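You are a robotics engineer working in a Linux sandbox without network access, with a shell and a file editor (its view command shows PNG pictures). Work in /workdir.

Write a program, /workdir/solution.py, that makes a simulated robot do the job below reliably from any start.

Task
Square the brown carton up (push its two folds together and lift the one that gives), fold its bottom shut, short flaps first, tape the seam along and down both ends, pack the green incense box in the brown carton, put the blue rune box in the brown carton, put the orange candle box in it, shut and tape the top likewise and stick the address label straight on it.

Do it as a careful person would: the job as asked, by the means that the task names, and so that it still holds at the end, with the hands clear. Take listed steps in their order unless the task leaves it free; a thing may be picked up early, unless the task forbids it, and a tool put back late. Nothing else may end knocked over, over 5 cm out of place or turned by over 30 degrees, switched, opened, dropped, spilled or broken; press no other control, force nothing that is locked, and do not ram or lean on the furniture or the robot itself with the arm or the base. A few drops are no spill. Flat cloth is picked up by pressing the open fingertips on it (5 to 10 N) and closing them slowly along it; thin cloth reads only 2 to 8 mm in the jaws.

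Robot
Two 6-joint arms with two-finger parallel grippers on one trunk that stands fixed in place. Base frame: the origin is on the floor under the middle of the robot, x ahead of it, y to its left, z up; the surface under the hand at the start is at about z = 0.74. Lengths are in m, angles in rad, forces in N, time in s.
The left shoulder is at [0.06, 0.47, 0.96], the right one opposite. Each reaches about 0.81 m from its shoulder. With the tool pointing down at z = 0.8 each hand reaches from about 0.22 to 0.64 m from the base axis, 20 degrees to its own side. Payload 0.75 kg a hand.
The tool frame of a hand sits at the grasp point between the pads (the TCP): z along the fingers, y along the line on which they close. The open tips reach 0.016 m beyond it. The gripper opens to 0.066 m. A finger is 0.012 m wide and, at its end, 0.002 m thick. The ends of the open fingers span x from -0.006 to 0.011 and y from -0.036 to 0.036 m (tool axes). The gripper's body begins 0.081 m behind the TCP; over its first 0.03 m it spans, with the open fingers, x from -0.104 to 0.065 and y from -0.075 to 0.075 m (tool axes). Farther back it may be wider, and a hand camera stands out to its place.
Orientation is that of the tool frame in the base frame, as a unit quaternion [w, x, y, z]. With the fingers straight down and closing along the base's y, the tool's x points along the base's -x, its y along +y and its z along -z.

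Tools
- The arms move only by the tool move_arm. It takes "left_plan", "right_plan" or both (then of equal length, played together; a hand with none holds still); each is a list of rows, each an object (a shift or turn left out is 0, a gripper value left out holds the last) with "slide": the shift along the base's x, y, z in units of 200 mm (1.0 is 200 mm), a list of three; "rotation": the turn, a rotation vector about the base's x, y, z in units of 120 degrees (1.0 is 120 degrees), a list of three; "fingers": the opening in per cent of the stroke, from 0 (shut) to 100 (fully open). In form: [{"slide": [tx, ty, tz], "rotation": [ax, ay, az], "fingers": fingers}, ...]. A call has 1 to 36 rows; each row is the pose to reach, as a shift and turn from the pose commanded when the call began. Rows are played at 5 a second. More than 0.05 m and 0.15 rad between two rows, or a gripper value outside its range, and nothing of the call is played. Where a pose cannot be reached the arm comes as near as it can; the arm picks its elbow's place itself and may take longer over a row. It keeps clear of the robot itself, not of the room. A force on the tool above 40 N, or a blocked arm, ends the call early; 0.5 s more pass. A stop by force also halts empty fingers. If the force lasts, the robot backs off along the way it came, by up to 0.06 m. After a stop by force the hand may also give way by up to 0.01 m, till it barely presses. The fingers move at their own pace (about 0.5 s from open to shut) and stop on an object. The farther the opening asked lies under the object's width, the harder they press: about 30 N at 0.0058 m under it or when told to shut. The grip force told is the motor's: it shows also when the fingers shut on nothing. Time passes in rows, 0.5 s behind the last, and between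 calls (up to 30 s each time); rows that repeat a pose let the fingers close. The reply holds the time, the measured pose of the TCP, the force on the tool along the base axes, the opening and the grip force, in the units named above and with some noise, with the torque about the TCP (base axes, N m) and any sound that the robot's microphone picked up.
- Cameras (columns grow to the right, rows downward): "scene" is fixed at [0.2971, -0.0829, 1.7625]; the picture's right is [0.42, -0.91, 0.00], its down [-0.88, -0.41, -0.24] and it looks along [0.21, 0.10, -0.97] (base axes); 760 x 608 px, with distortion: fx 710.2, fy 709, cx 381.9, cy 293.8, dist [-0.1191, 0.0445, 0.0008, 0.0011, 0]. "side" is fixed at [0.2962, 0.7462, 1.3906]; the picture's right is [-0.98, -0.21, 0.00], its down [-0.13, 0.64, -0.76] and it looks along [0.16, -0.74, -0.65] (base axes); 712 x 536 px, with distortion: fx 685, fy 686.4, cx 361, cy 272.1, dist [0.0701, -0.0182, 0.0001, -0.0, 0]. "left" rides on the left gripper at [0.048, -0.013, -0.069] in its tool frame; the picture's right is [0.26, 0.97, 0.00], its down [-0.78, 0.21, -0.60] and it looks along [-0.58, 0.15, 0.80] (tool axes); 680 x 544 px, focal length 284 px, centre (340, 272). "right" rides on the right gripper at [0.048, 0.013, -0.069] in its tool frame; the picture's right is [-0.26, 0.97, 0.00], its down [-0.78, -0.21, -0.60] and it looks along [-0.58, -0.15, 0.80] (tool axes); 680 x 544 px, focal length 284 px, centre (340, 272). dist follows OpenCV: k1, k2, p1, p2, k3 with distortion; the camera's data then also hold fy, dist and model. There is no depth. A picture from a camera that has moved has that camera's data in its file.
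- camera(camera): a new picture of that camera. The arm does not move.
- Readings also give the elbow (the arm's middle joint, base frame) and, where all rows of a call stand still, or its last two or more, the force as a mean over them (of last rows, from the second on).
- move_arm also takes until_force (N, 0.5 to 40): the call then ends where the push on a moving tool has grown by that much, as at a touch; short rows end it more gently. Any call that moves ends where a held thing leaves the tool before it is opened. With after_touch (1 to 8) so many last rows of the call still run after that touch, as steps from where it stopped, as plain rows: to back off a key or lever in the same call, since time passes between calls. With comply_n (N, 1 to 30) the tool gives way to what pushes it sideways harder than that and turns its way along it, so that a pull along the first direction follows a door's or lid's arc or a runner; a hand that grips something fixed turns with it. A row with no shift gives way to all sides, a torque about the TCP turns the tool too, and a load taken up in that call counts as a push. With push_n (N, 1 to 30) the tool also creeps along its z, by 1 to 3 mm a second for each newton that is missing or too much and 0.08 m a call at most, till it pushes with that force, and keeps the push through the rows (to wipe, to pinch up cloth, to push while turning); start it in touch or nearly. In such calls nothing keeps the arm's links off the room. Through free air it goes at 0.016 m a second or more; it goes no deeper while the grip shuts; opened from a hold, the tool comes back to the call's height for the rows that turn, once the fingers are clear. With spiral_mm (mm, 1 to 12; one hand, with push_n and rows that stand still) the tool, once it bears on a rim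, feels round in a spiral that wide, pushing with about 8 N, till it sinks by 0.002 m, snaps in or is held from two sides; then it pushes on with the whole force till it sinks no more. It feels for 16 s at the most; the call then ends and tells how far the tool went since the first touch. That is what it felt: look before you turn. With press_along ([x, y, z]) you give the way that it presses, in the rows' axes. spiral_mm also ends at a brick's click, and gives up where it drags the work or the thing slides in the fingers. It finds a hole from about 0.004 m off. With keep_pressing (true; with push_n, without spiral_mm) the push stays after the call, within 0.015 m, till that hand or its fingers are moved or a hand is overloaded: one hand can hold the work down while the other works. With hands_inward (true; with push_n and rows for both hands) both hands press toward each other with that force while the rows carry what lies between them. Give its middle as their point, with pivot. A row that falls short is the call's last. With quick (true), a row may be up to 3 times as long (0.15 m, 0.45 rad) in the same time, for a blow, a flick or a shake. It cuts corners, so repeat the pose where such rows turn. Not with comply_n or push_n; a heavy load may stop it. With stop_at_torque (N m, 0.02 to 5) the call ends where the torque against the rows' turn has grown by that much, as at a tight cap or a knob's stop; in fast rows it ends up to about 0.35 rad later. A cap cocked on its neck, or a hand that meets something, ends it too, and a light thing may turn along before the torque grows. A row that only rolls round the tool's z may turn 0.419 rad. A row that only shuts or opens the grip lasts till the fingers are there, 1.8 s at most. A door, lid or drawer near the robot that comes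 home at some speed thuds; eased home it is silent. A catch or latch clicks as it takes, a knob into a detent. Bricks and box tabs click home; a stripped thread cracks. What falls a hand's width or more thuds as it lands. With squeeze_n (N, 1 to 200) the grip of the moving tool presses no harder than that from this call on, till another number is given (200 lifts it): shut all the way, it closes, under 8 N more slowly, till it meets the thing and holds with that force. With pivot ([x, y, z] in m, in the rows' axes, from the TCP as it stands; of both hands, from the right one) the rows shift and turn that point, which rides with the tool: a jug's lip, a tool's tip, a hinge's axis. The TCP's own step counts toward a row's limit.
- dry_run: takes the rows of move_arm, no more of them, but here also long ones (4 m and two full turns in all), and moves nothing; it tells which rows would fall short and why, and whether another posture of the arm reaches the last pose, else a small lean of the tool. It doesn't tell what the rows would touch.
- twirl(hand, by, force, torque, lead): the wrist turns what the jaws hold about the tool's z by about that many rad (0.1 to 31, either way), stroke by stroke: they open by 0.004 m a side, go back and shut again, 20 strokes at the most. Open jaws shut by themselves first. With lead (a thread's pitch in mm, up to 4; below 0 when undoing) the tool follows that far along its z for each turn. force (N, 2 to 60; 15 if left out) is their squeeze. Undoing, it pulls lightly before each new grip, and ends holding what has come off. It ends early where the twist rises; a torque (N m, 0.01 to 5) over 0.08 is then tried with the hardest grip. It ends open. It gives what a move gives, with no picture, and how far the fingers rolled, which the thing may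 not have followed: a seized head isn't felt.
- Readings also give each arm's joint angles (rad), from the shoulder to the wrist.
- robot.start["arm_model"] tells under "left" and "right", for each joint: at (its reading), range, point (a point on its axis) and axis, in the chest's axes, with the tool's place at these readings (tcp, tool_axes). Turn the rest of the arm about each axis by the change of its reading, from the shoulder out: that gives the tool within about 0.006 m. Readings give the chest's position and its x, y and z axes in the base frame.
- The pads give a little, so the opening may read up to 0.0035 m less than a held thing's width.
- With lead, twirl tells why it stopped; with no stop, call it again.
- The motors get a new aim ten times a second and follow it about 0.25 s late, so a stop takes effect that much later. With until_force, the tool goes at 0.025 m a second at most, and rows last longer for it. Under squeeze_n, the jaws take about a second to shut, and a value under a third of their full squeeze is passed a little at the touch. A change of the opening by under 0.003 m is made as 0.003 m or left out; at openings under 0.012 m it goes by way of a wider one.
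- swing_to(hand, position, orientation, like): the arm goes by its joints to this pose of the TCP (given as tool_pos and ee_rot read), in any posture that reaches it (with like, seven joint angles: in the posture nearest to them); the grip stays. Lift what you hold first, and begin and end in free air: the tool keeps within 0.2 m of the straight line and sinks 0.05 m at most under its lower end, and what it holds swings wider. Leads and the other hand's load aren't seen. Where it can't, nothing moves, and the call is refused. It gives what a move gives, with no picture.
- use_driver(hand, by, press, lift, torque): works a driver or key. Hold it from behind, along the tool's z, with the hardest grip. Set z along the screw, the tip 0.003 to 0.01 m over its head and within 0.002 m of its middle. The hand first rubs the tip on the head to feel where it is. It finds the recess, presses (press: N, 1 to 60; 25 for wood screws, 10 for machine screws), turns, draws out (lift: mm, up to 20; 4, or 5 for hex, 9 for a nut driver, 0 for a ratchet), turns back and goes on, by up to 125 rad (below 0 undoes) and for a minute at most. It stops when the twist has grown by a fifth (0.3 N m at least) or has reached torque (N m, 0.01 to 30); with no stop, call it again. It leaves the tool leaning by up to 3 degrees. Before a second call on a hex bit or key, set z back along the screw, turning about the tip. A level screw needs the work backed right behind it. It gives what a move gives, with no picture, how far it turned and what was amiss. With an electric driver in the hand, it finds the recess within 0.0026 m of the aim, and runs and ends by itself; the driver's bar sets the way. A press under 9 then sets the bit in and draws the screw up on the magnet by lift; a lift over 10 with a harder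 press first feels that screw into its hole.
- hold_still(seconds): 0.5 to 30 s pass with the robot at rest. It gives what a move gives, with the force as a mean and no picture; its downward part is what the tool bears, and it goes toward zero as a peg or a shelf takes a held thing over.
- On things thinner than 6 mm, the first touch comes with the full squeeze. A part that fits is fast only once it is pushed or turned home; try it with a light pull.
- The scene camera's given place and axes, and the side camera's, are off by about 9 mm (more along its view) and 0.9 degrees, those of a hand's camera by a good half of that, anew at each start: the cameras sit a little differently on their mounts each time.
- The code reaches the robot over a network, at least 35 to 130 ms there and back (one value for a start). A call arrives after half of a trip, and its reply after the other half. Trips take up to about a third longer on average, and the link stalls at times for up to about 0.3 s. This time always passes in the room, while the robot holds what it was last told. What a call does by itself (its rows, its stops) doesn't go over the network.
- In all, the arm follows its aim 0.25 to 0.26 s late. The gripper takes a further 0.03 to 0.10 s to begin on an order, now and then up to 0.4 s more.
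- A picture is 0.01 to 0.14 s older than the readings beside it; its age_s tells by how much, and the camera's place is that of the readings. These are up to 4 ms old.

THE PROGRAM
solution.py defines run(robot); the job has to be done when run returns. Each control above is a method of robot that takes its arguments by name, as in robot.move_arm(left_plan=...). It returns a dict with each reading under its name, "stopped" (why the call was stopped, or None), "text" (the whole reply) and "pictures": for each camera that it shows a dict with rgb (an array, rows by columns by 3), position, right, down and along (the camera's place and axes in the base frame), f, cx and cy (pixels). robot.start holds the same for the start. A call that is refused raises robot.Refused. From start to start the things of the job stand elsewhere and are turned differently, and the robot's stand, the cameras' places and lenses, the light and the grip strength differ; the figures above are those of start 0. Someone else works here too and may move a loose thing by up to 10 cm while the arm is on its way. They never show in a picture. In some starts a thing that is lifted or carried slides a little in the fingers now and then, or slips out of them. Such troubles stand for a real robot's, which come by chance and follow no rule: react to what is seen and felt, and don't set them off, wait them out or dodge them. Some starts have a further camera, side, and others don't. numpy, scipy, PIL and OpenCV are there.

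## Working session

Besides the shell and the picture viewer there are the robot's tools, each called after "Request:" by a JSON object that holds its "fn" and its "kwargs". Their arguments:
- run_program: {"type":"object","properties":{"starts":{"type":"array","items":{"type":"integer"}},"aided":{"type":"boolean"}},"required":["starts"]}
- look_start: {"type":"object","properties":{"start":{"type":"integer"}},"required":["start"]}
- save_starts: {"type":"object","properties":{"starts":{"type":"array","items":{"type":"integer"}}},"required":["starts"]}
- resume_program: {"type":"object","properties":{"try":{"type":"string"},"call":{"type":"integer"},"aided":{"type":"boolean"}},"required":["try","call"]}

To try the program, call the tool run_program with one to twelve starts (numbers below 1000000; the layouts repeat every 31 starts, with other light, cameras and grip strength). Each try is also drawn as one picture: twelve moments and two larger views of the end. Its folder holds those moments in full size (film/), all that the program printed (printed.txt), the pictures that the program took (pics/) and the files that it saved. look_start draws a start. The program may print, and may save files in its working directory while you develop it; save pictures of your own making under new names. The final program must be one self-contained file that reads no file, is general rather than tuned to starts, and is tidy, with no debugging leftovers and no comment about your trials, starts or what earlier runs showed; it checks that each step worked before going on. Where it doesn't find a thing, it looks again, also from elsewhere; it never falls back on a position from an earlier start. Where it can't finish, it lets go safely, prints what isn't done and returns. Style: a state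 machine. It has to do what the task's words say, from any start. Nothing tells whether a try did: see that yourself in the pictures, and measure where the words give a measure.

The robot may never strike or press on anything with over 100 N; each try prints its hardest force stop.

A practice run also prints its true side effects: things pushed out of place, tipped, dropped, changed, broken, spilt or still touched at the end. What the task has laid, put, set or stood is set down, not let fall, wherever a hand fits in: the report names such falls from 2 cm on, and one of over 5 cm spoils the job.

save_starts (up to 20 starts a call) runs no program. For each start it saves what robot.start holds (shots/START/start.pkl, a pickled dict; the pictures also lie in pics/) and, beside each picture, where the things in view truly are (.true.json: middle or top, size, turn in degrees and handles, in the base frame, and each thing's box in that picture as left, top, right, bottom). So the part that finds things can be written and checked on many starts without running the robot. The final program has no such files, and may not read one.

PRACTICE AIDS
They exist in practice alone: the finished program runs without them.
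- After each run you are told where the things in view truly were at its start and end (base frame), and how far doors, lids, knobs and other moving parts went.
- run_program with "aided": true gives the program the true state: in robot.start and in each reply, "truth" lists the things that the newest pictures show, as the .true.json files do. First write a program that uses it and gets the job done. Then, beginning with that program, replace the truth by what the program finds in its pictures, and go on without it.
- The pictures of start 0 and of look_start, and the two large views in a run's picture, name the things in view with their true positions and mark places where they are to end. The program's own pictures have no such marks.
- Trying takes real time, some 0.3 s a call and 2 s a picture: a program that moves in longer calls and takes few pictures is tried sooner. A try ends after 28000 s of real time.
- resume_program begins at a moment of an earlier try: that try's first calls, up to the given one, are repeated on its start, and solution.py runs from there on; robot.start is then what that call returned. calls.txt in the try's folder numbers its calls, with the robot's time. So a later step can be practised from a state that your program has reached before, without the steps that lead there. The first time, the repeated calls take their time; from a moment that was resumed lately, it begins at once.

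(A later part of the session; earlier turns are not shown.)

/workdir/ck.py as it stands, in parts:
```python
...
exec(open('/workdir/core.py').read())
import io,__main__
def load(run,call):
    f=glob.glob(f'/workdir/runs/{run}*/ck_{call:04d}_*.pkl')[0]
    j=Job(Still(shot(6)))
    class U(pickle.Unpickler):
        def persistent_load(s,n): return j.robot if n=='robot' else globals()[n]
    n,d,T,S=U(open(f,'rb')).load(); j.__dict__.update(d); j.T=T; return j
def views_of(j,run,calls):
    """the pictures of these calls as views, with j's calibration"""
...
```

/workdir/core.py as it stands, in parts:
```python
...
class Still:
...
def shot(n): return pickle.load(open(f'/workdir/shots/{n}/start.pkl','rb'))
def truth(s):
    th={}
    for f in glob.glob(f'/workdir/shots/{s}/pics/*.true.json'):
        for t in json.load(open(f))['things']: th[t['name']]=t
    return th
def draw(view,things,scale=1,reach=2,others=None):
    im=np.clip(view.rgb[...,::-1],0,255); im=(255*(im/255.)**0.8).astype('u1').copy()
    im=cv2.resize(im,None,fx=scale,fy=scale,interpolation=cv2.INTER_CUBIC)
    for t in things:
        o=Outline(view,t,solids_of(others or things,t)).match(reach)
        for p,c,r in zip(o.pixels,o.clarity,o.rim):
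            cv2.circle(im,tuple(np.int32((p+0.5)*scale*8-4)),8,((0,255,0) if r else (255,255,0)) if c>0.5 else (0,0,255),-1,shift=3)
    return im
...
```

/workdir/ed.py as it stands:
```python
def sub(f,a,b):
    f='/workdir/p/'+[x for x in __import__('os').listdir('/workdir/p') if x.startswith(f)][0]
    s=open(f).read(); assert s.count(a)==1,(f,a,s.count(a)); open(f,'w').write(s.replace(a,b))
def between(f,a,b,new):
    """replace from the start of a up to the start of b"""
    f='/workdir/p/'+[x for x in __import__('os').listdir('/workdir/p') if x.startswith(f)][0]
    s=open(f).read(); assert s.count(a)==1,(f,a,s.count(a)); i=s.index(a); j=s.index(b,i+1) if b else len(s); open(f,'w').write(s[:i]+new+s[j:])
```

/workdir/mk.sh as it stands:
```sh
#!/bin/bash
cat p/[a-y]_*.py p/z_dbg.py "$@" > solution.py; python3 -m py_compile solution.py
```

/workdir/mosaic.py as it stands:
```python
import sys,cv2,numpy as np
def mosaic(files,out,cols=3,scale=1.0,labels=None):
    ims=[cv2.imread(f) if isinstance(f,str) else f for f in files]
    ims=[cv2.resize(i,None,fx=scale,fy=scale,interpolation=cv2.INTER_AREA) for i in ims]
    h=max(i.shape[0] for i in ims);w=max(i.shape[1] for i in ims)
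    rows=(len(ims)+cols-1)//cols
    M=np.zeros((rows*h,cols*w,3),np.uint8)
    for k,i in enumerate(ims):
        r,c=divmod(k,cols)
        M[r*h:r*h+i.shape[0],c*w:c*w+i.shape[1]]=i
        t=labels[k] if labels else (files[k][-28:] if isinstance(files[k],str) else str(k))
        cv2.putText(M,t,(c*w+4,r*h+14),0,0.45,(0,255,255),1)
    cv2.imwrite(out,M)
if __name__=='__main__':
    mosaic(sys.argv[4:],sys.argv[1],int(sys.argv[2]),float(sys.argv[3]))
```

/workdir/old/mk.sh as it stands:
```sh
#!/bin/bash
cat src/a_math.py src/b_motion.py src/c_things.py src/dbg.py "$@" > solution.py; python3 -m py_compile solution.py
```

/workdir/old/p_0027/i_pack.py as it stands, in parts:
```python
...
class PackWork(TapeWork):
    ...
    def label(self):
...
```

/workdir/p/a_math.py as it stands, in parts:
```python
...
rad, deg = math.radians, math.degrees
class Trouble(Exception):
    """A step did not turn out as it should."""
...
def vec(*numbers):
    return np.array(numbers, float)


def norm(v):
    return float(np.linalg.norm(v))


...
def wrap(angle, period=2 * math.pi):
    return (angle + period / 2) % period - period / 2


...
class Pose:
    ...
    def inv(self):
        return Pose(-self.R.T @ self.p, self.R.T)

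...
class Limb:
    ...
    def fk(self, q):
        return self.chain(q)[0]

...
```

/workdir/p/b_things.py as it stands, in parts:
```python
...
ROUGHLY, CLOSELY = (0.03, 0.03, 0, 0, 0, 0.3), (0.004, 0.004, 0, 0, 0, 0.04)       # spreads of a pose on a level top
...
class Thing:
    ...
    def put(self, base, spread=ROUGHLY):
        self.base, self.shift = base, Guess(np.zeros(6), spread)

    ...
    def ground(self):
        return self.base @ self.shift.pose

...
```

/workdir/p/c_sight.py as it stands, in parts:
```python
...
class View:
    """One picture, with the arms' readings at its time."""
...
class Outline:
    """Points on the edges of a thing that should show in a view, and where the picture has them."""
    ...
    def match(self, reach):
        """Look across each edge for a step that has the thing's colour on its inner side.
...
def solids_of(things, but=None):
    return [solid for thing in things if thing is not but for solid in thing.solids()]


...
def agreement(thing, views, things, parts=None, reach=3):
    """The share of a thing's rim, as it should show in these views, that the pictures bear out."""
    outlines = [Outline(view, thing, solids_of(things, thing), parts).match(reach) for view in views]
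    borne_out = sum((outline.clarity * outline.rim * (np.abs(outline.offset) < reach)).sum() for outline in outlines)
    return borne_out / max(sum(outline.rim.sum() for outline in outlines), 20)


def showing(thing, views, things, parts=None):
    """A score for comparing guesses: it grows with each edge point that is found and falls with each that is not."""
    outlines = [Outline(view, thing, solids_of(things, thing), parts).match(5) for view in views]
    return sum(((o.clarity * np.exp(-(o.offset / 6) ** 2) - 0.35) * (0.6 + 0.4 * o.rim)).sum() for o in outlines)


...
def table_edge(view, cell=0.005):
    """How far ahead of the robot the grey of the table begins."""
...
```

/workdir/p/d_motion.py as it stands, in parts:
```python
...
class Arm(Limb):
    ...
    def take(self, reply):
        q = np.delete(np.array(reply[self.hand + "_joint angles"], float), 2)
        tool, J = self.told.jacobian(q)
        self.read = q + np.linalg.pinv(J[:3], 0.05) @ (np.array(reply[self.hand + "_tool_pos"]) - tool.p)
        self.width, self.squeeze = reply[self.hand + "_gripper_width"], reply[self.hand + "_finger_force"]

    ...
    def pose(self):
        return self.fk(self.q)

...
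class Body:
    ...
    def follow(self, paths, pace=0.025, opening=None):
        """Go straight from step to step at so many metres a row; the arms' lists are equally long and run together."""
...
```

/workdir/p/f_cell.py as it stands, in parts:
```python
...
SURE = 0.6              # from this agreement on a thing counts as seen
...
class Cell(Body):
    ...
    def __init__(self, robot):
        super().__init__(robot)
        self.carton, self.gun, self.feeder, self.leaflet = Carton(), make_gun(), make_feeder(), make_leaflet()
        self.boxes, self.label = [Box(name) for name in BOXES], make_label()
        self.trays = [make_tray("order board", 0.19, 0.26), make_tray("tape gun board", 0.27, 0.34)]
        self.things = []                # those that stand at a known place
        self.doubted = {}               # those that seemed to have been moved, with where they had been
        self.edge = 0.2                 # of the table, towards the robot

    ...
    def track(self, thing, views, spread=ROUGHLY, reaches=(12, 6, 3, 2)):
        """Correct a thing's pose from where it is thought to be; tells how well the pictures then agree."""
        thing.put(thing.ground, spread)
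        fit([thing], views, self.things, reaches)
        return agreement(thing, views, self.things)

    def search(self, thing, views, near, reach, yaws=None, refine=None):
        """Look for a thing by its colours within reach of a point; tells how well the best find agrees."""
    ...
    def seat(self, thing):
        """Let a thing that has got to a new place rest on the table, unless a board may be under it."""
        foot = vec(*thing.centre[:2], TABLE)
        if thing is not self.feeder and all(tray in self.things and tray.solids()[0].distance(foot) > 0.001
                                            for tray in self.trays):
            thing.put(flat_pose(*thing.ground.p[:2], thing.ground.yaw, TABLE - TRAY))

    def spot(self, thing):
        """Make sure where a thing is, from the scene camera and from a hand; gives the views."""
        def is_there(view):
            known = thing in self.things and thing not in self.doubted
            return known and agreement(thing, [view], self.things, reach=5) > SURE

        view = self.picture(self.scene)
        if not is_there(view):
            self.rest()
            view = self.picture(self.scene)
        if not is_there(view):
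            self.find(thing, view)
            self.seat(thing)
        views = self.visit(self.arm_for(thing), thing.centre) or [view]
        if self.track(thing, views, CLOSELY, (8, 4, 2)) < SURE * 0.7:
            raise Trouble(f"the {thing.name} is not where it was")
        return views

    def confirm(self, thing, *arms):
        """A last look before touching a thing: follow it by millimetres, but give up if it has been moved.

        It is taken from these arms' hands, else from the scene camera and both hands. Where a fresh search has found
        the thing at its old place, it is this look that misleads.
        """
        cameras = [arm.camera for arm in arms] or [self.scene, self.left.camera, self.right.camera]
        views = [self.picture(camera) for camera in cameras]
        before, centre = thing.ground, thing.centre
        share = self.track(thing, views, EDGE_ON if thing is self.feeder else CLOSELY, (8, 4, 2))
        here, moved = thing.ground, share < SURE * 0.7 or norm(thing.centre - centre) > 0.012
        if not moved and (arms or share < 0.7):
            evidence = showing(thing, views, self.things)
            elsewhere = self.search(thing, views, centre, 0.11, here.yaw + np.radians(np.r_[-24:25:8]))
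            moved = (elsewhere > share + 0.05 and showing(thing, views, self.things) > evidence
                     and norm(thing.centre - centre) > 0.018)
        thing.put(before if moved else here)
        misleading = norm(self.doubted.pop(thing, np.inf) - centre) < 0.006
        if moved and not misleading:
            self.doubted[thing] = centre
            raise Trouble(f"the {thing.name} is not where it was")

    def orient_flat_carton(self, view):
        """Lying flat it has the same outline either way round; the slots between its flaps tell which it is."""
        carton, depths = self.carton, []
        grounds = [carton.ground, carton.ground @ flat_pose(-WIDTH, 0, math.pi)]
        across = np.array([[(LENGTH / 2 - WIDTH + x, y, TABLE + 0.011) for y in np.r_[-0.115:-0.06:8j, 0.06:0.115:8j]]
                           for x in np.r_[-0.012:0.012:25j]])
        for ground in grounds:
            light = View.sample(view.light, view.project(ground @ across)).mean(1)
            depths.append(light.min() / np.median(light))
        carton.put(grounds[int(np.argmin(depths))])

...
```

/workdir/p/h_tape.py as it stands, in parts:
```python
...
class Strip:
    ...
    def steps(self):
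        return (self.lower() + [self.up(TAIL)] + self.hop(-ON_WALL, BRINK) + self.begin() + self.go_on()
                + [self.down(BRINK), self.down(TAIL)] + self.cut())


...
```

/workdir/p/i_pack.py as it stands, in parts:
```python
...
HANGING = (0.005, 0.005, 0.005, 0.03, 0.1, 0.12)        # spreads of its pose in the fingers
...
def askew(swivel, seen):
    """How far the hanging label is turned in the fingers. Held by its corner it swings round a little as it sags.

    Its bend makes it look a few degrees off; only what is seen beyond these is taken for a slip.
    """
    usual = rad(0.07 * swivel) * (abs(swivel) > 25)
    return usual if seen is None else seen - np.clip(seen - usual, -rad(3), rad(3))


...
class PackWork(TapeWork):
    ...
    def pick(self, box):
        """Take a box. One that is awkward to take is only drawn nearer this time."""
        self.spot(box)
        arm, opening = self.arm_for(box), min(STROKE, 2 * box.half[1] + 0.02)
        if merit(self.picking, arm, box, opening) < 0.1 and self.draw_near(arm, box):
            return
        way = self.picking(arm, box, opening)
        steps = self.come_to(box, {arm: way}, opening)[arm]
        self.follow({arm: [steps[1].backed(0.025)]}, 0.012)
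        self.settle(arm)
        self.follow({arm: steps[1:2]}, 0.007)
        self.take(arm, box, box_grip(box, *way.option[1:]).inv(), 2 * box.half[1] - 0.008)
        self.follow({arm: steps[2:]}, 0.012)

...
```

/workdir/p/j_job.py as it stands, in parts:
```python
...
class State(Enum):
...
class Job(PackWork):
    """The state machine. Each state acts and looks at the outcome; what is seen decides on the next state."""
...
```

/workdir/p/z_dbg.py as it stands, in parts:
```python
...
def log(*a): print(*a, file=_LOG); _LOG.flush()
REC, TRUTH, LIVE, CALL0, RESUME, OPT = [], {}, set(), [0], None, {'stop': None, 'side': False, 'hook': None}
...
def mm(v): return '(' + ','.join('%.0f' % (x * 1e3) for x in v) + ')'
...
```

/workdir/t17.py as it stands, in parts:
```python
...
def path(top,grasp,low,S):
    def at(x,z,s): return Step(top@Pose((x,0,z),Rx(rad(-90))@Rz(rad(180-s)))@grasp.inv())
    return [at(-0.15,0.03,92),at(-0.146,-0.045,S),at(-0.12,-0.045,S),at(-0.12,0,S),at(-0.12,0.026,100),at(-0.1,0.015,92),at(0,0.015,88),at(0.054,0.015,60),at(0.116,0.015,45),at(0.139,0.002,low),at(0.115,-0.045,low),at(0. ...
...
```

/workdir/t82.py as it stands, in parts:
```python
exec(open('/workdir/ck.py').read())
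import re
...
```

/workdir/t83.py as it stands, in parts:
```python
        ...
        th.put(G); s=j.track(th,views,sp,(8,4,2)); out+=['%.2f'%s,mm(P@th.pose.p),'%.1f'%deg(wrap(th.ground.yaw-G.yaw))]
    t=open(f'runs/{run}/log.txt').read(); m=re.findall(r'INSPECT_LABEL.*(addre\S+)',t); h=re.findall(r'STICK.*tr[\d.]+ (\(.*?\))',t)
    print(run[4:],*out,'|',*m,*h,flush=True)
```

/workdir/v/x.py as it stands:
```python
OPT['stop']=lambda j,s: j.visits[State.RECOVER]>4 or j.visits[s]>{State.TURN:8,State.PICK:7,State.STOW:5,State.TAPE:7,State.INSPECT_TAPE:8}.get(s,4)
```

View /workdir/v/m.png

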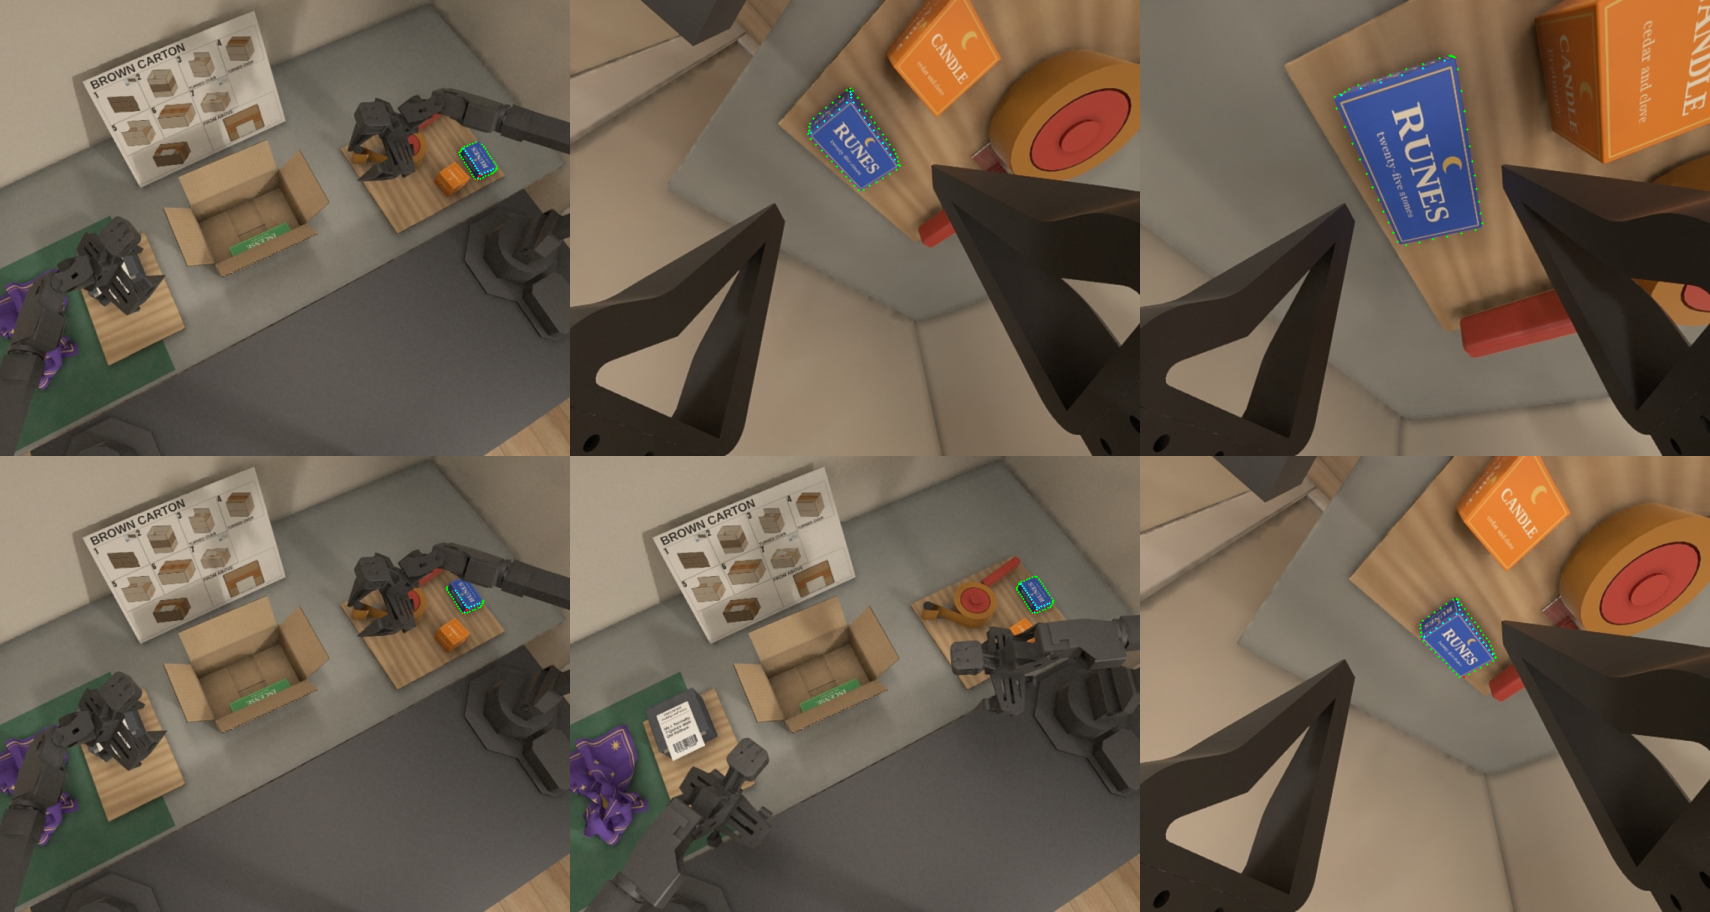

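```bash
cd /workdir && export OMP_NUM_THREADS=1 OPENBLAS_NUM_THREADS=1; cat > t84.py <<'E'
exec(open('/workdir/ck.py').read())
run='142_start338'
j=load(run,468); b=j.boxes[1]; V=views_of(j,run,[469,472,474])
for t in j.trays: print(t.name,t in j.things,mm(t.centre),deg(t.ground.yaw))
j.search(b,[V[1]],(0.5,0),0.7); G=b.ground; j.seat(b); print(mm(b.centre))
print(j.track(b,V[2:],CLOSELY,(8,4,2)),mm(b.centre)); b.put(G); print(j.track(b,V[2:],CLOSELY,(8,4,2)),mm(b.centre))
import re
for d in sorted(glob.glob('runs/1[1-4]*_*')):
    fs=sorted(glob.glob(d+'/ck_*'))
    if len(fs)<2 or '_0000_' not in fs[0]: continue
    j=load(os.path.basename(d),int(os.path.basename(fs[1])[3:7])); T={**truth(int(d.split('start')[1])%31),**j.T}
    e=[(t.name[:5],t in j.things,mm((t.centre-T[t.name]['centre'])[:2]),round(wrap(deg(t.ground.yaw)-T[t.name]['yaw'],180))) for t in j.trays if t.name in T and (t not in j.things or norm((t.centre-T[t.name]['centre'])[:2])>0.008)]
    if e: print(d,e)
E
python3 t84.py; sed -n 1,60p p/h_tape.py; grep -n "def take" -A22 p/d_motion.py | sed -n 1,80p
```

```text
order board True (406,329,744) 89.1779284735945
tape gun board True (376,-477,744) -179.77226817534554
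(374,-606,765)
1.0 (374,-607,765)
1.0 (374,-607,765)
runs/113_start226 [('tape ', True, '(7,4)', 0)]
runs/113_start228 [('order', True, '(-6,5)', 1)]
runs/121_start239 [('order', True, '(5,-8)', 0), ('tape ', True, '(-4,-9)', -1)]
runs/121_start240 [('tape ', True, '(-6,-6)', -1)]
runs/123_start246 [('tape ', True, '(-9,-2)', 0)]
runs/128_start321 [('order', True, '(-6,6)', 0)]


# ------------------------------------------------------------------ taping

ON_WALL, ON_TOP, TAIL = HALF_LENGTH + ROLLER, BOARD - 0.0005 + ROLLER, -0.046     # places of the roller's middle
BRINK, LANDING = -0.007, -0.099                         # at the top of an end, and at the start of the seam
PRIED = ((0.0001, 0.0003, 0.002, 0.004, 0.008), (0, 2, 9, 16, 25))      # jaws' extra opening, gun's turn in them
DESCENTS = ((2, 0), (6, 4), (10, 4), (10, 7), (14, 4), (14, 7), (18, 7), (23, 7), (30, 7))   # the gun's slope and bank
TAPE_SHOWS = 0.18                                       # by so much tape is stronger in colour than card
SLIPPING = (0.008, 0.003, 0.008, 0.025, 0.07, 0.025)    # spreads of a thing's pose between the fingers
LEANS = (-15, -8, -22)                                  # of the fingers on the gun's handle


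def gun_grip(lean):
    """The tool in the gun's frame: only the pads are on the handle, as near to the roll as leaves that free to turn."""
    return touch(Pose(), vec(-0.177 + 0.0008 * lean, 0.032, -0.0135), aim(0, lean, 180)).pose


class Strip:
    """The gun hand's steps for a strip: up the right end, along the seam, down the left end, and the cut.

    A push across the gun pries the jaws open, so on the ends it lies as flat as the table and the arm allow:
    at the slopes steep and low at the strip's ends, and flatter towards the top. On the left end it may bank,
    which lifts the wrist over the robot's base.
    """

    def __init__(self, top, grasp, steep, low, bank):
        self.top, self.grasp, self.bank = top, grasp, bank
        self.steep, self.low = (steep, min(176, steep + 18)), (low, max(-4, low - 16))
        self.along = self.level = 0.0       # how far off the carton has been felt to be

    def at(self, x, z, slope=92, ahead=0.0, down=0.0, bank=0.0):
        upright = Pose((x + self.along, 0, z + self.level), Rx(rad(-90)) @ Rz(rad(180 - slope)))
        gun = self.top @ Pose(R=Rx(rad(bank))) @ upright
        return Step(gun @ self.grasp.inv(), self.top.R @ vec(ahead, 0, -down), self.grasp.p)

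    def up(self, z, force=0.0, off=0.0):
        return self.at(-ON_WALL - off, z, np.interp(z, (TAIL, 0), self.steep), force)

    def down(self, z, force=0.0, off=0.0):
        return self.at(ON_WALL + off, z, np.interp(z, (TAIL, 0), self.low), -force, bank=self.bank)

    def roller(self, hand, sag):
        """Where the roller is, by the pose of the hand and the degrees that the gun sags between the jaws."""
        hand = self.top.inv() @ hand
        lever = hand.R @ self.grasp.p
        return hand.p + Ry(math.copysign(rad(sag), lever[0])) @ lever - vec(self.along, 0, self.level)

    def lower(self):
        return [self.at(-ON_WALL - 0.025, 0.03), self.up(0, off=0.025), self.up(TAIL, off=0.016)]

    def hop(self, x, z):
        """From there on the right end to over the seam. Rolled flat round the edge, the gun would cut its tape."""
        return [self.at(x - 0.005, z, self.steep[1]), self.at(x - 0.006, z + 0.012, self.steep[1] - 15),
                self.at(-ON_WALL + 0.004, 0.03, 120), self.at(LANDING - 0.002, 0.028, 98)]

    def land(self, x):
        return [self.at(x, ON_TOP, 98), self.at(x + 0.002, ON_TOP, 98, 1.5, 8)]

    def begin(self):
29:    def take(self, reply):
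30-        q = np.delete(np.array(reply[self.hand + "_joint angles"], float), 2)
31-        tool, J = self.told.jacobian(q)
32-        self.read = q + np.linalg.pinv(J[:3], 0.05) @ (np.array(reply[self.hand + "_tool_pos"]) - tool.p)
33-        self.width, self.squeeze = reply[self.hand + "_gripper_width"], reply[self.hand + "_finger_force"]
34-
35-    def restart(self, reply):
36-        """The robot has put its command where the arm stands."""
37-        self.sent = Pose(reply[self.hand + "_tool_pos"], from_quat(reply[self.hand + "_ee_rot"]))
38-        self.goal, self.asked, self.adrift = self.q, self.read, True
39-        self.rub, self.trim, self.force = np.zeros(6), np.zeros(6), np.zeros(3)
40-
41-    @property
42-    def q(self):
43-        return self.read + self.offsets.value
44-
45-    @property
46-    def pose(self):
47-        return self.fk(self.q)
48-
49-    @property
50-    def aim(self):
51-        return self.fk(self.goal)
```

```bash
cd /workdir && export OMP_NUM_THREADS=1 OPENBLAS_NUM_THREADS=1; cat > t84.py <<'E'
exec(open('/workdir/ck.py').read())
run='142_start338'
j=load(run,468); b=j.boxes[1]; V=views_of(j,run,[469,472,474])
print([agreement(b,[v],j.things,reach=5) for v in V[:2]])
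import re
for d in sorted(glob.glob('runs/1[0-4]*_*')):
    if not os.path.exists(d+'/log.txt'): continue
    t=open(d+'/log.txt').read(); m=re.search(r'(\d+) STICK.*?tr([\d.]+) \((.*?)\)',t); e=re.search(r'(\d+) INSPECT_LABEL.*(addre\S+) M(\S+)',t)
    if not m or not e: continue
    hold=eval(m[3])
    if abs(hold[1])<=25 and '142' not in d: continue
    run=os.path.basename(d); j=load(run,int(m[1])); V=views_of(j,run,list(range(int(m[1])+1,int(e[1]))))
    k=[i for i,v in enumerate(V) if v.camera.name=='scene'][-1]; v=V[k]; L=j.left
    held=L.fk(v.readings[L][0]+L.offsets.value)@L.grasp; j.label.put(held); s=j.track(j.label,[v],HANGING,(8,5,3,2))
    print(run,hold,'share %.2f seen %.1f'%(s,deg(wrap(j.label.pose.yaw-held.yaw))),'used %.1f'%deg(askew(hold[1],wrap(j.label.pose.yaw-held.yaw) if s>SURE else None)),e[2],e[3])
E
python3 t84.py; grep -n "    def take" -A16 p/h_tape.py p/d_motion.py | grep -v "^p/d_motion.py-[34][0-9]-"; grep -n "def regrasp" -A22 p/h_tape.py
```

```text
[np.float64(0.27262149085160425), np.float64(0.6147453454773368)]
p/h_tape.py:121:    def take(self, arm, thing, grasp, least):
p/h_tape.py-122-        """Close a hand on a thing that it has been put around."""
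p/h_tape.py-123-        self.grip([arm], 0)
p/h_tape.py-124-        if arm.width < least:
p/h_tape.py-125-            raise Trouble(f"the {arm.hand} hand has missed the {thing.name}")
p/h_tape.py-126-        arm.carry(thing, grasp)
p/h_tape.py-127-        arm.origin = arm.aim
p/h_tape.py-128-        self.things = [other for other in self.things if other is not thing]
p/h_tape.py-129-
p/h_tape.py-130-    def release(self, arm, opening):
p/h_tape.py-131-        arm.carry(None)
p/h_tape.py-132-        self.grip([arm], opening)
p/h_tape.py-133-
p/h_tape.py-134-    # -------------------------------------------------------------- the gun
p/h_tape.py-135-
p/h_tape.py-136-    def carry_gun(self, goal):
p/h_tape.py-137-        """Take the gun to a posture so that its weight twists it least between the pads.
--
p/h_tape.py:194:    def take_gun(self):
p/h_tape.py-195-        arm, gun = self.right, self.gun
p/h_tape.py-196-        self.spot(gun)
p/h_tape.py-197-        way, grip = self.fetching()
p/h_tape.py-198-        self.approach({arm: way}, 0.04)
p/h_tape.py-199-        self.confirm(gun, arm)
p/h_tape.py-200-        steps = self.tipping(gun.pose, grip, grip, *way.option[1:])
p/h_tape.py-201-        self.follow({arm: [steps[1].toward(steps[0], 0.25)]}, 0.015)
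p/h_tape.py-202-        self.settle(arm)
p/h_tape.py-203-        self.follow({arm: [steps[1].moved(-Z * 0.001)]}, 0.004)
p/h_tape.py-204-        self.take(arm, gun, grip.inv(), 0.012)
p/h_tape.py-205-        self.gun_home = self.gun_home or gun.pose
p/h_tape.py-206-        arm.load = (Z * 4, arm.grasp @ vec(-0.175, 0.04, 0))
p/h_tape.py-207-        self.follow({arm: steps[2:-2]}, 0.012)
p/h_tape.py-208-        arm.carry(gun, arm.grasp)
p/h_tape.py-209-        self.follow({arm: steps[-2:]}, 0.012)
p/h_tape.py-210-
--
p/d_motion.py:29:    def take(self, reply):
103:    def regrasp(self, arm, views, pivots):
104-        """Learn how the thing in a hand lies. It may have slid along its x, and pivoted by one of these angles."""
105-        held, pin, pivot, slide = Thing(arm.thing.name, arm.thing.parts, arm.grasp), Pose(X * 0.003), 0, 0
106-
107-        def score(pivot, slide):
108-            held.put(arm.pose @ pin @ Pose(R=Ry(rad(pivot))) @ pin.inv() @ Pose(arm.grasp.R[:, 0] * slide), SLIPPING)
109-            return showing(held, views, self.things)
110-
111-        for _ in range(2):
112-            pivot = max(pivots, key=lambda pivot: score(pivot, slide))
113-            slide = max(np.r_[-0.012:0.04:0.004], key=lambda slide: score(pivot, slide))
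114-        score(pivot, slide)
115-        fit([held], views, self.things, (12, 8, 4, 2))
116-        seen = agreement(held, views, self.things) > SURE * 0.7
117-        if seen:
118-            arm.carry(arm.thing, arm.pose.inv() @ held.pose)
119-        return seen
120-
121-    def take(self, arm, thing, grasp, least):
122-        """Close a hand on a thing that it has been put around."""
123-        self.grip([arm], 0)
124-        if arm.width < least:
125-            raise Trouble(f"the {arm.hand} hand has missed the {thing.name}")Traceback (most recent call last):
  File "/workdir/t84.py", line 12, in <module>
    run=os.path.basename(d); j=load(run,int(m[1])); V=views_of(j,run,list(range(int(m[1])+1,int(e[1]))))
                                                      ~~~~~~~~^^^^^^^^^^^^^^^^^^^^^^^^^^^^^^^^^^^^^^^^^^
  File "<string>", line 21, in views_of
  File "/workdir/p/c_sight.py", line 58, in __init__
    if camera.grey is None:
       ^^^^^^^^^^^
AttributeError: 'Camera' object has no attribute 'grey'
```

```bash
cd /workdir && export OMP_NUM_THREADS=1 OPENBLAS_NUM_THREADS=1; sed -i 's/^import io,__main__/import io,__main__\nCamera.grey=None/' ck.py; python3 t84.py
```

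```text
[np.float64(0.27262149085160425), np.float64(0.6147453454773368)]
107_start207 (30, 70, 90) share 0.80 seen 9.3 used 6.3 addre(-3,22,53)-4 -4.4
123_start241 (30, 90, -90) share 0.96 seen 3.8 used 6.3 addre(-3,-22,53)2 1.9
128_start317 (30, 90, 90) share 0.82 seen 6.0 used 6.3 addre(-3,-24,53)1 0.1
142_start1009 (30, -25, 90) share 1.00 seen -0.9 used 0.0 addre(-4,24,53)0 -0.3
142_start1049 (30, 25, 90) share 1.00 seen -0.6 used 0.0 addre(4,-25,53)0 -0.0
142_start1094 (30, -25, 90) share 1.00 seen 1.7 used 0.0 addre(2,24,53)1 1.2
142_start1117 (30, -25, 90) share 1.00 seen 0.8 used 0.0 addre(1,23,53)1 1.0
142_start1135 (30, -100, -90) share 0.91 seen -8.8 used -7.0 addre(1,-19,54)-4 -3.6
142_start1144 (30, 25, 90) share 1.00 seen -0.4 used 0.0 addre(2,-23,53)-0 -0.4
142_start334 (30, 90, 90) share 0.96 seen 2.5 used 5.5 addre(2,-27,53)-4 -4.3
```

```bash
cd /workdir && export OMP_NUM_THREADS=1 OPENBLAS_NUM_THREADS=1; cat > e1.py <<'E'
from ed import *
sub('f_','''        if self.track(thing, views, CLOSELY, (8, 4, 2)) < SURE * 0.7:
            raise Trouble(f"the {thing.name} is not where it was")
        return views
''','''        if self.track(thing, views, CLOSELY, (8, 4, 2)) < SURE * 0.7:
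            self.doubt(thing)
        return views

    def doubt(self, thing):
        """Give up on a thing that seems to have been moved; from now on it is sought afresh."""
        self.doubted[thing] = thing.centre
        raise Trouble(f"the {thing.name} is not where it was")
''')
between('f_','        misleading = norm(','    def orient_flat_carton','''        if moved and norm(self.doubted.get(thing, np.inf) - centre) > 0.006:
            self.doubt(thing)

''')
sub('f_',"# those that seemed to have been moved, with where they had been","# those that have seemed to be moved, with where they had been")
sub('i_','''        self.follow({arm: steps[1:2]}, 0.007)
        self.take(arm, box,''','''        self.follow({arm: steps[1:2]}, 0.007)
        self.confirm(box, arm)
        self.take(arm, box,''')
sub('i_','''    Its bend makes it look a few degrees off; only what is seen beyond these is taken for a slip.
''','''    Its bend makes it look a few degrees off, so what is seen counts only by half, unless it shows a slip.
''')
sub('i_','np.clip(seen - usual, -rad(3), rad(3))','np.clip((seen - usual) / 2, -rad(3), rad(3))')
E
python3 e1.py; ./mk.sh v/x.py; cat res.sh; cat > v/pk.py <<'E'
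OPT['stop']=lambda j,s: j.visits[State.RECOVER]>3 or s is State.SHORT_FLAPS
E
./res.sh 142_start338 450 v/pk.py
```

```text
#!/bin/bash
# res.sh RUN CALL [python lines]: build a solution that goes on from a checkpoint
f=$(ls runs/$1*/ck_$(printf %04d $2)_*.pkl | head -1); echo $f
python3 -c "
import sys,zlib,base64; print('RESUME =',repr(base64.b64encode(zlib.compress(open('$f','rb').read())).decode()))" > v/res.py
shift; shift; for l in "$@"; do if [ -f "$l" ]; then cat "$l"; else echo "$l"; fi; done >> v/res.py
./mk.sh v/res.py
runs/142_start338/ck_0450_PICK.pkl
```

Request:
{"fn": "resume_program", "kwargs": {"try": "142_start338", "call": 450, "aided": true}}

```text
start 338: the program ran to its end; ended at 964 s after 83 calls; force stops 0; side effects: none; picture: runs/143_start338/film.png
truly, at the start (base frame, m): brown carton middle [0.331, 0.042, 0.742], turned -6.0 degrees; green incense box middle [0.309, 0.33, 0.762], turned -88.0 degrees; brown carton inside top [0.326, -0.002, 0.818], turned -6.0 degrees; blue rune box middle [0.309, -0.597, 0.765], turned -5.0 degrees; orange candle box middle [0.294, -0.497, 0.774], turned 6.0 degrees; address label middle [0.444, 0.329, 0.824], turned -91.0 degrees; brown carton left top flap middle [0.306, 0.13, 0.748], turned to 0.0 degrees (shut 90.0, open 0.0); brown carton left wall middle [0.296, 0.046, 0.748], turned to 2.0 degrees (shut 90.0, open 0.0); brown carton front top flap middle [0.341, 0.13, 0.742], turned to 0.0 degrees (shut 90.0, open 0.0); brown carton left bottom flap middle [0.287, -0.039, 0.748], turned to 0.0 degrees (shut 90.0, open 0.0); brown carton back top flap middle [0.49, 0.114, 0.751], turned to 0.0 degrees (shut 90.0, open 0.0); brown carton back wall middle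 [0.48, 0.025, 0.751], turned to 178.0 degrees (shut 90.0, open 0.0); brown carton front bottom flap middle [0.321, -0.046, 0.742], turned to 0.0 degrees (shut 90.0, open 0.0); brown carton back bottom flap middle [0.47, -0.063, 0.751], turned to 0.0 degrees (shut 90.0, open 0.0); label feeder middle [0.47, 0.328, 0.786], turned -91.0 degrees; order board middle [0.409, 0.329, 0.744], turned -91.0 degrees
truly, at the end (base frame, m): brown carton middle [0.496, -0.005, 0.792], turned -92.0 degrees; green incense box middle [0.374, -0.007, 0.76], turned 88.0 degrees; brown carton inside top [0.42, -0.001, 0.748], turned -92.0 degrees; blue rune box middle [0.442, -0.041, 0.763], turned 87.0 degrees; orange candle box middle [0.442, 0.048, 0.772], turned 178.0 degrees; address label middle [0.444, 0.329, 0.824], turned -91.0 degrees; brown carton right top flap middle [0.414, -0.138, 0.868], turned to -41.6 degrees (shut 90.0, open 0.0); brown carton left top flap middle [0.425, 0.136, 0.868], turned to -41.8 degrees (shut 90.0, open 0.0); brown carton right wall middle [0.415, -0.113, 0.792], turned to 89.9 degrees (shut 90.0, open 0.0); brown carton back top flap middle [0.318, 0.003, 0.872], turned to -39.9 degrees (shut 90.0, open 0.0); brown carton left wall middle [0.424, 0.11, 0.792], turned to 89.9 degrees (shut 90.0, open 0.0); label feeder middle [0.47, 0.328, 0.786], turned -91.0 degrees; order board middle [0.409, 0.329, 0.744], turned -91.0 degrees; brown carton front top flap middle [0.52, -0.006, 0.873], turned to -38.0 degrees (shut 90.0, open 0.0); brown carton back wall middle [0.343, 0.002, 0.792], turned to 90.1 degrees (shut 90.0, open 0.0); brown carton right bottom flap middle [0.416, -0.075, 0.745], turned to 89.7 degrees (shut 90.0, open 0.0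)
truly, parts that move: brown carton left top flap turns from 90 (shut) to 0 (open) degrees: 0 at the start, -41.8 to 5 on the way, -41.8 at the end; brown carton left wall turns from 90 (shut) to 0 (open) degrees: 2 at the start, 2 to 109.8 on the way, 89.9 at the end; brown carton front top flap turns from 90 (shut) to 0 (open) degrees: 0 at the start, -38.1 to 2.1 on the way, -38 at the end; brown carton left bottom flap turns from 90 (shut) to 0 (open) degrees: 0 at the start, -21 to 91.1 on the way, 89.7 at the end; brown carton back top flap turns from 90 (shut) to 0 (open) degrees: 0 at the start, -40 to 1 on the way, -39.9 at the end; brown carton back wall turns from 90 (shut) to 0 (open) degrees: 178 at the start, 70.2 to 178 on the way, 90.1 at the end; brown carton front bottom flap turns from 90 (shut) to 0 (open) degrees: 0 at the start, -0.4 to 90.3 on the way, 90.1 at the end; brown carton back bottom flap turns from 90 (shut) to 0 (open) degrees: 0 at the start, -0.1 to 90.3 on the way, 90 at the end
Trouble as I tried to pick a box up: the blue rune box is not where it was
```

```bash
cd /workdir && export OMP_NUM_THREADS=1 OPENBLAS_NUM_THREADS=1; cut -c1-130 runs/143_start338/log.txt; grep -n "raise " p/[a-y]*.py | cut -c1-150; cat > t85.py <<'E'
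exec(open('/workdir/ck.py').read())
import re
ims=[]
for d in sorted(sum((glob.glob(f'runs/{a}_*') for a in sys.argv[1:]),[])):
    run=os.path.basename(d); L=[l.split() for l in open(d+'/log.txt') if re.match(r'\d+ [A-Z]',l)]
    for l,nx in zip(L,L[1:]):
        if l[1]!='PICK' or nx[1]!='STOW': continue
        j=load(run,int(nx[0])); arm=j.holder; b=arm.thing; v=[v for v in views_of(j,run,list(range(int(l[0])+1,int(nx[0])))) if v.camera is arm.camera][-1]
        nominal=arm.origin@arm.grasp; d0=(nominal.inv()@b.pose.p)
        s=agreement(b,[v],j.things); ims.append(cv2.resize(draw(v,[b]),None,fx=.4,fy=.4,interpolation=cv2.INTER_AREA)); c=b.centre; ev=showing(b,[v],j.things)
        n=Outline(v,b,solids_of(j.things,b)).rim.sum()
        el=j.search(b,[v],c,0.11,b.ground.yaw+np.radians(np.r_[-24:25:8]))
        print(run[4:],b.name[:4],'%.2f n%d'%(s,n),mm(d0),'ev%.0f | %.2f ev%.0f'%(ev,el,showing(b,[v],j.things)),mm(b.centre-c))
ims=ims[:24]; ims+=[ims[0]*0]*(-len(ims)%6); cv2.imwrite('v/m.png',np.vstack([np.hstack(ims[i:i+6]) for i in range(0,len(ims),6)]))
E
python3 t85.py 143
```

```text
450 PICK TROUBLE #461 the blue rune box is not where it was ['pick', 'confirm', 'doubt'] cf1.00 last0.28 M (418,-2,793) h88 90 -43
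461 RECOVER M (418,-2,793) h88 90 -43 -43 -41 -36 | T d(-1,-1,1) dh0.1 tilt0 90 -42 -42 -40 -38 / 90 90 90 90
470 PICK cf1.00 cf0.50 w51.4 M (418,-2,793) h88 90 -43 -43 -41 -36 | T d(-1,-1,0) dh0.2 tilt0 90 -42 -42 -40 -38 / 90 90 90 90
487 STOW cf0.87 w0.95 tr0.88 blue (-39,-24,-29)-1 M (418,-2,793) h87 90 -42 -43 -41 -36 | T d(-2,-1,1) dh-0.2 tilt0 90 -42 -42 -40
504 PICK cf1.00 cf0.46 w54.2 M (418,-2,793) h87 90 -42 -43 -41 -36 | T d(-1,-1,1) dh-0.1 tilt0 90 -42 -42 -40 -38 / 90 90 90 90
515 STOW cf0.88 w0.97 tr0.91 orang(50,-20,-20)0 M (418,-2,793) h88 90 -42 -43 -41 -36 | T d(-1,-1,1) dh-0.0 tilt0 90 -42 -42 -40 -
calls 533 cpu 32
p/d_motion.py:135:            raise Trouble(f"{name} was refused: {refusal}") from None
p/d_motion.py:160:            raise Trouble(fault)
p/d_motion.py:213:                raise Trouble(f"the {arm.hand} arm cannot follow its path")
p/e_plan.py:142:    raise NoWay(f"no free way for the {arm.hand} arm")
p/f_cell.py:70:            raise NoWay(f"the {arm.hand} arm has no way to do this")
p/f_cell.py:161:            raise Trouble(f"the {thing.name} is not to be seen")
p/f_cell.py:193:        raise Trouble(f"the {thing.name} is not where it was")
p/f_cell.py:252:                raise Trouble(f"the {thing.name} has been moved")
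p/f_cell.py:266:            raise Trouble("the hands' pictures do not fit together")
p/f_cell.py:322:            raise Trouble("the carton is not as expected")
p/f_cell.py:333:            raise Trouble("the carton is not to be made out")
p/g_carton.py:194:            raise Trouble("the carton has stayed flat")
p/g_carton.py:232:            raise Trouble("a hand has missed its flap")
p/g_carton.py:262:            raise Trouble("there is no room to turn the carton")
p/g_carton.py:314:                raise Trouble("the carton is turned the wrong way for tipping")
p/g_carton.py:410:                raise Trouble(f"the {arm.hand} hand has missed its flap")
p/h_tape.py:125:            raise Trouble(f"the {arm.hand} hand has missed the {thing.name}")
p/h_tape.py:185:            raise NoWay("the tape gun is out of reach")
p/h_tape.py:231:            raise Trouble("the tape gun has not come to lie in its place")
p/h_tape.py:240:            raise NoWay("the carton is turned the wrong way for taping")
p/h_tape.py:247:            raise NoWay("the seam is out of the gun's reach")
p/h_tape.py:275:                raise Trouble("the tape gun is not to be made out in the hand")
p/h_tape.py:358:                raise Trouble("the carton is not as expected")
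p/i_pack.py:142:            raise NoWay(f"there is no way into the carton for the {box.name}")
p/i_pack.py:201:            raise NoWay("the carton is out of the label's reach")
p/i_pack.py:222:        raise NoWay("the label cannot be brought to the carton")
p/i_pack.py:238:            raise Trouble("there is no label on the feeder")
p/i_pack.py:259:            raise Trouble("the label has stayed on the feeder")
start338 blue 1.00 n42 (-0,-0,-0) ev28 | 1.00 ev28 (-0,0,0)
start338 oran 1.00 n40 (-0,0,-0) ev28 | 1.00 ev28 (0,0,0)
```

View /workdir/v/m.png

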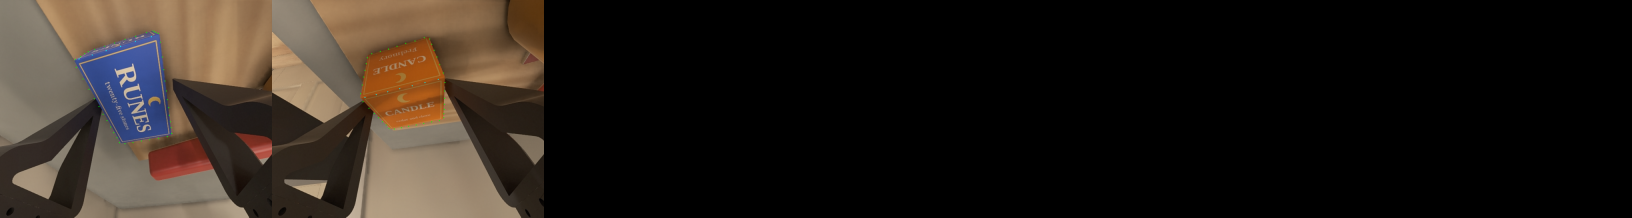

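```bash
cd /workdir && export OMP_NUM_THREADS=1 OPENBLAS_NUM_THREADS=1; cat > t86.py <<'E'
exec(open('/workdir/core.py').read())
for n in range(1000,1159):
    S=shot(n); j=Job(Still(S)); T={**truth(n%31),**truth(n)}
    view=View(j.scene,S['pictures']['scene'],j.arms); j.edge=table_edge(view); out=['e%.2f'%j.edge]
    s=j.search(j.leaflet,[view],(j.edge+0.47,0),0.15,np.radians(np.r_[-36:37:6])); out.append('lf%.2f'%s)
    if s>SURE/2: j.things.append(j.leaflet)
    def go(t,name,*a):
        s=j.search(t,[view],*a)
        if s>SURE: j.things.append(t)
        c=t.pose.p if t is j.feeder else t.centre
        e=norm((c-vec(*T[name]['centre']))[:2]) if name in T else np.nan
        out.append(f"{name.split()[0][:3]}{s:.2f}"+('*' if s<=SURE else '' if not e>0.06 or t is j.carton and e<0.11 else '!%.2f'%e))
    for t,name in [(b,b.name) for b in j.boxes]+[(j.feeder,'address label'),(j.gun,'red tape gun')]: go(t,name,(0.5,0),0.7)
    for tray,thing in zip(j.trays,(j.feeder,j.gun)):
        s=j.search(tray,[view],thing.centre,0.13); out.append('tr%.2f'%s)
        if s>SURE/2: j.things.append(tray)
    go(j.carton,'brown carton',(0.45,0),0.25)
    print(n,n%31,*out,flush=True)
E
nohup nice python3 t86.py > v/o1.txt 2>&1 &
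./mk.sh v/x.py
```

```text
(no output)
```

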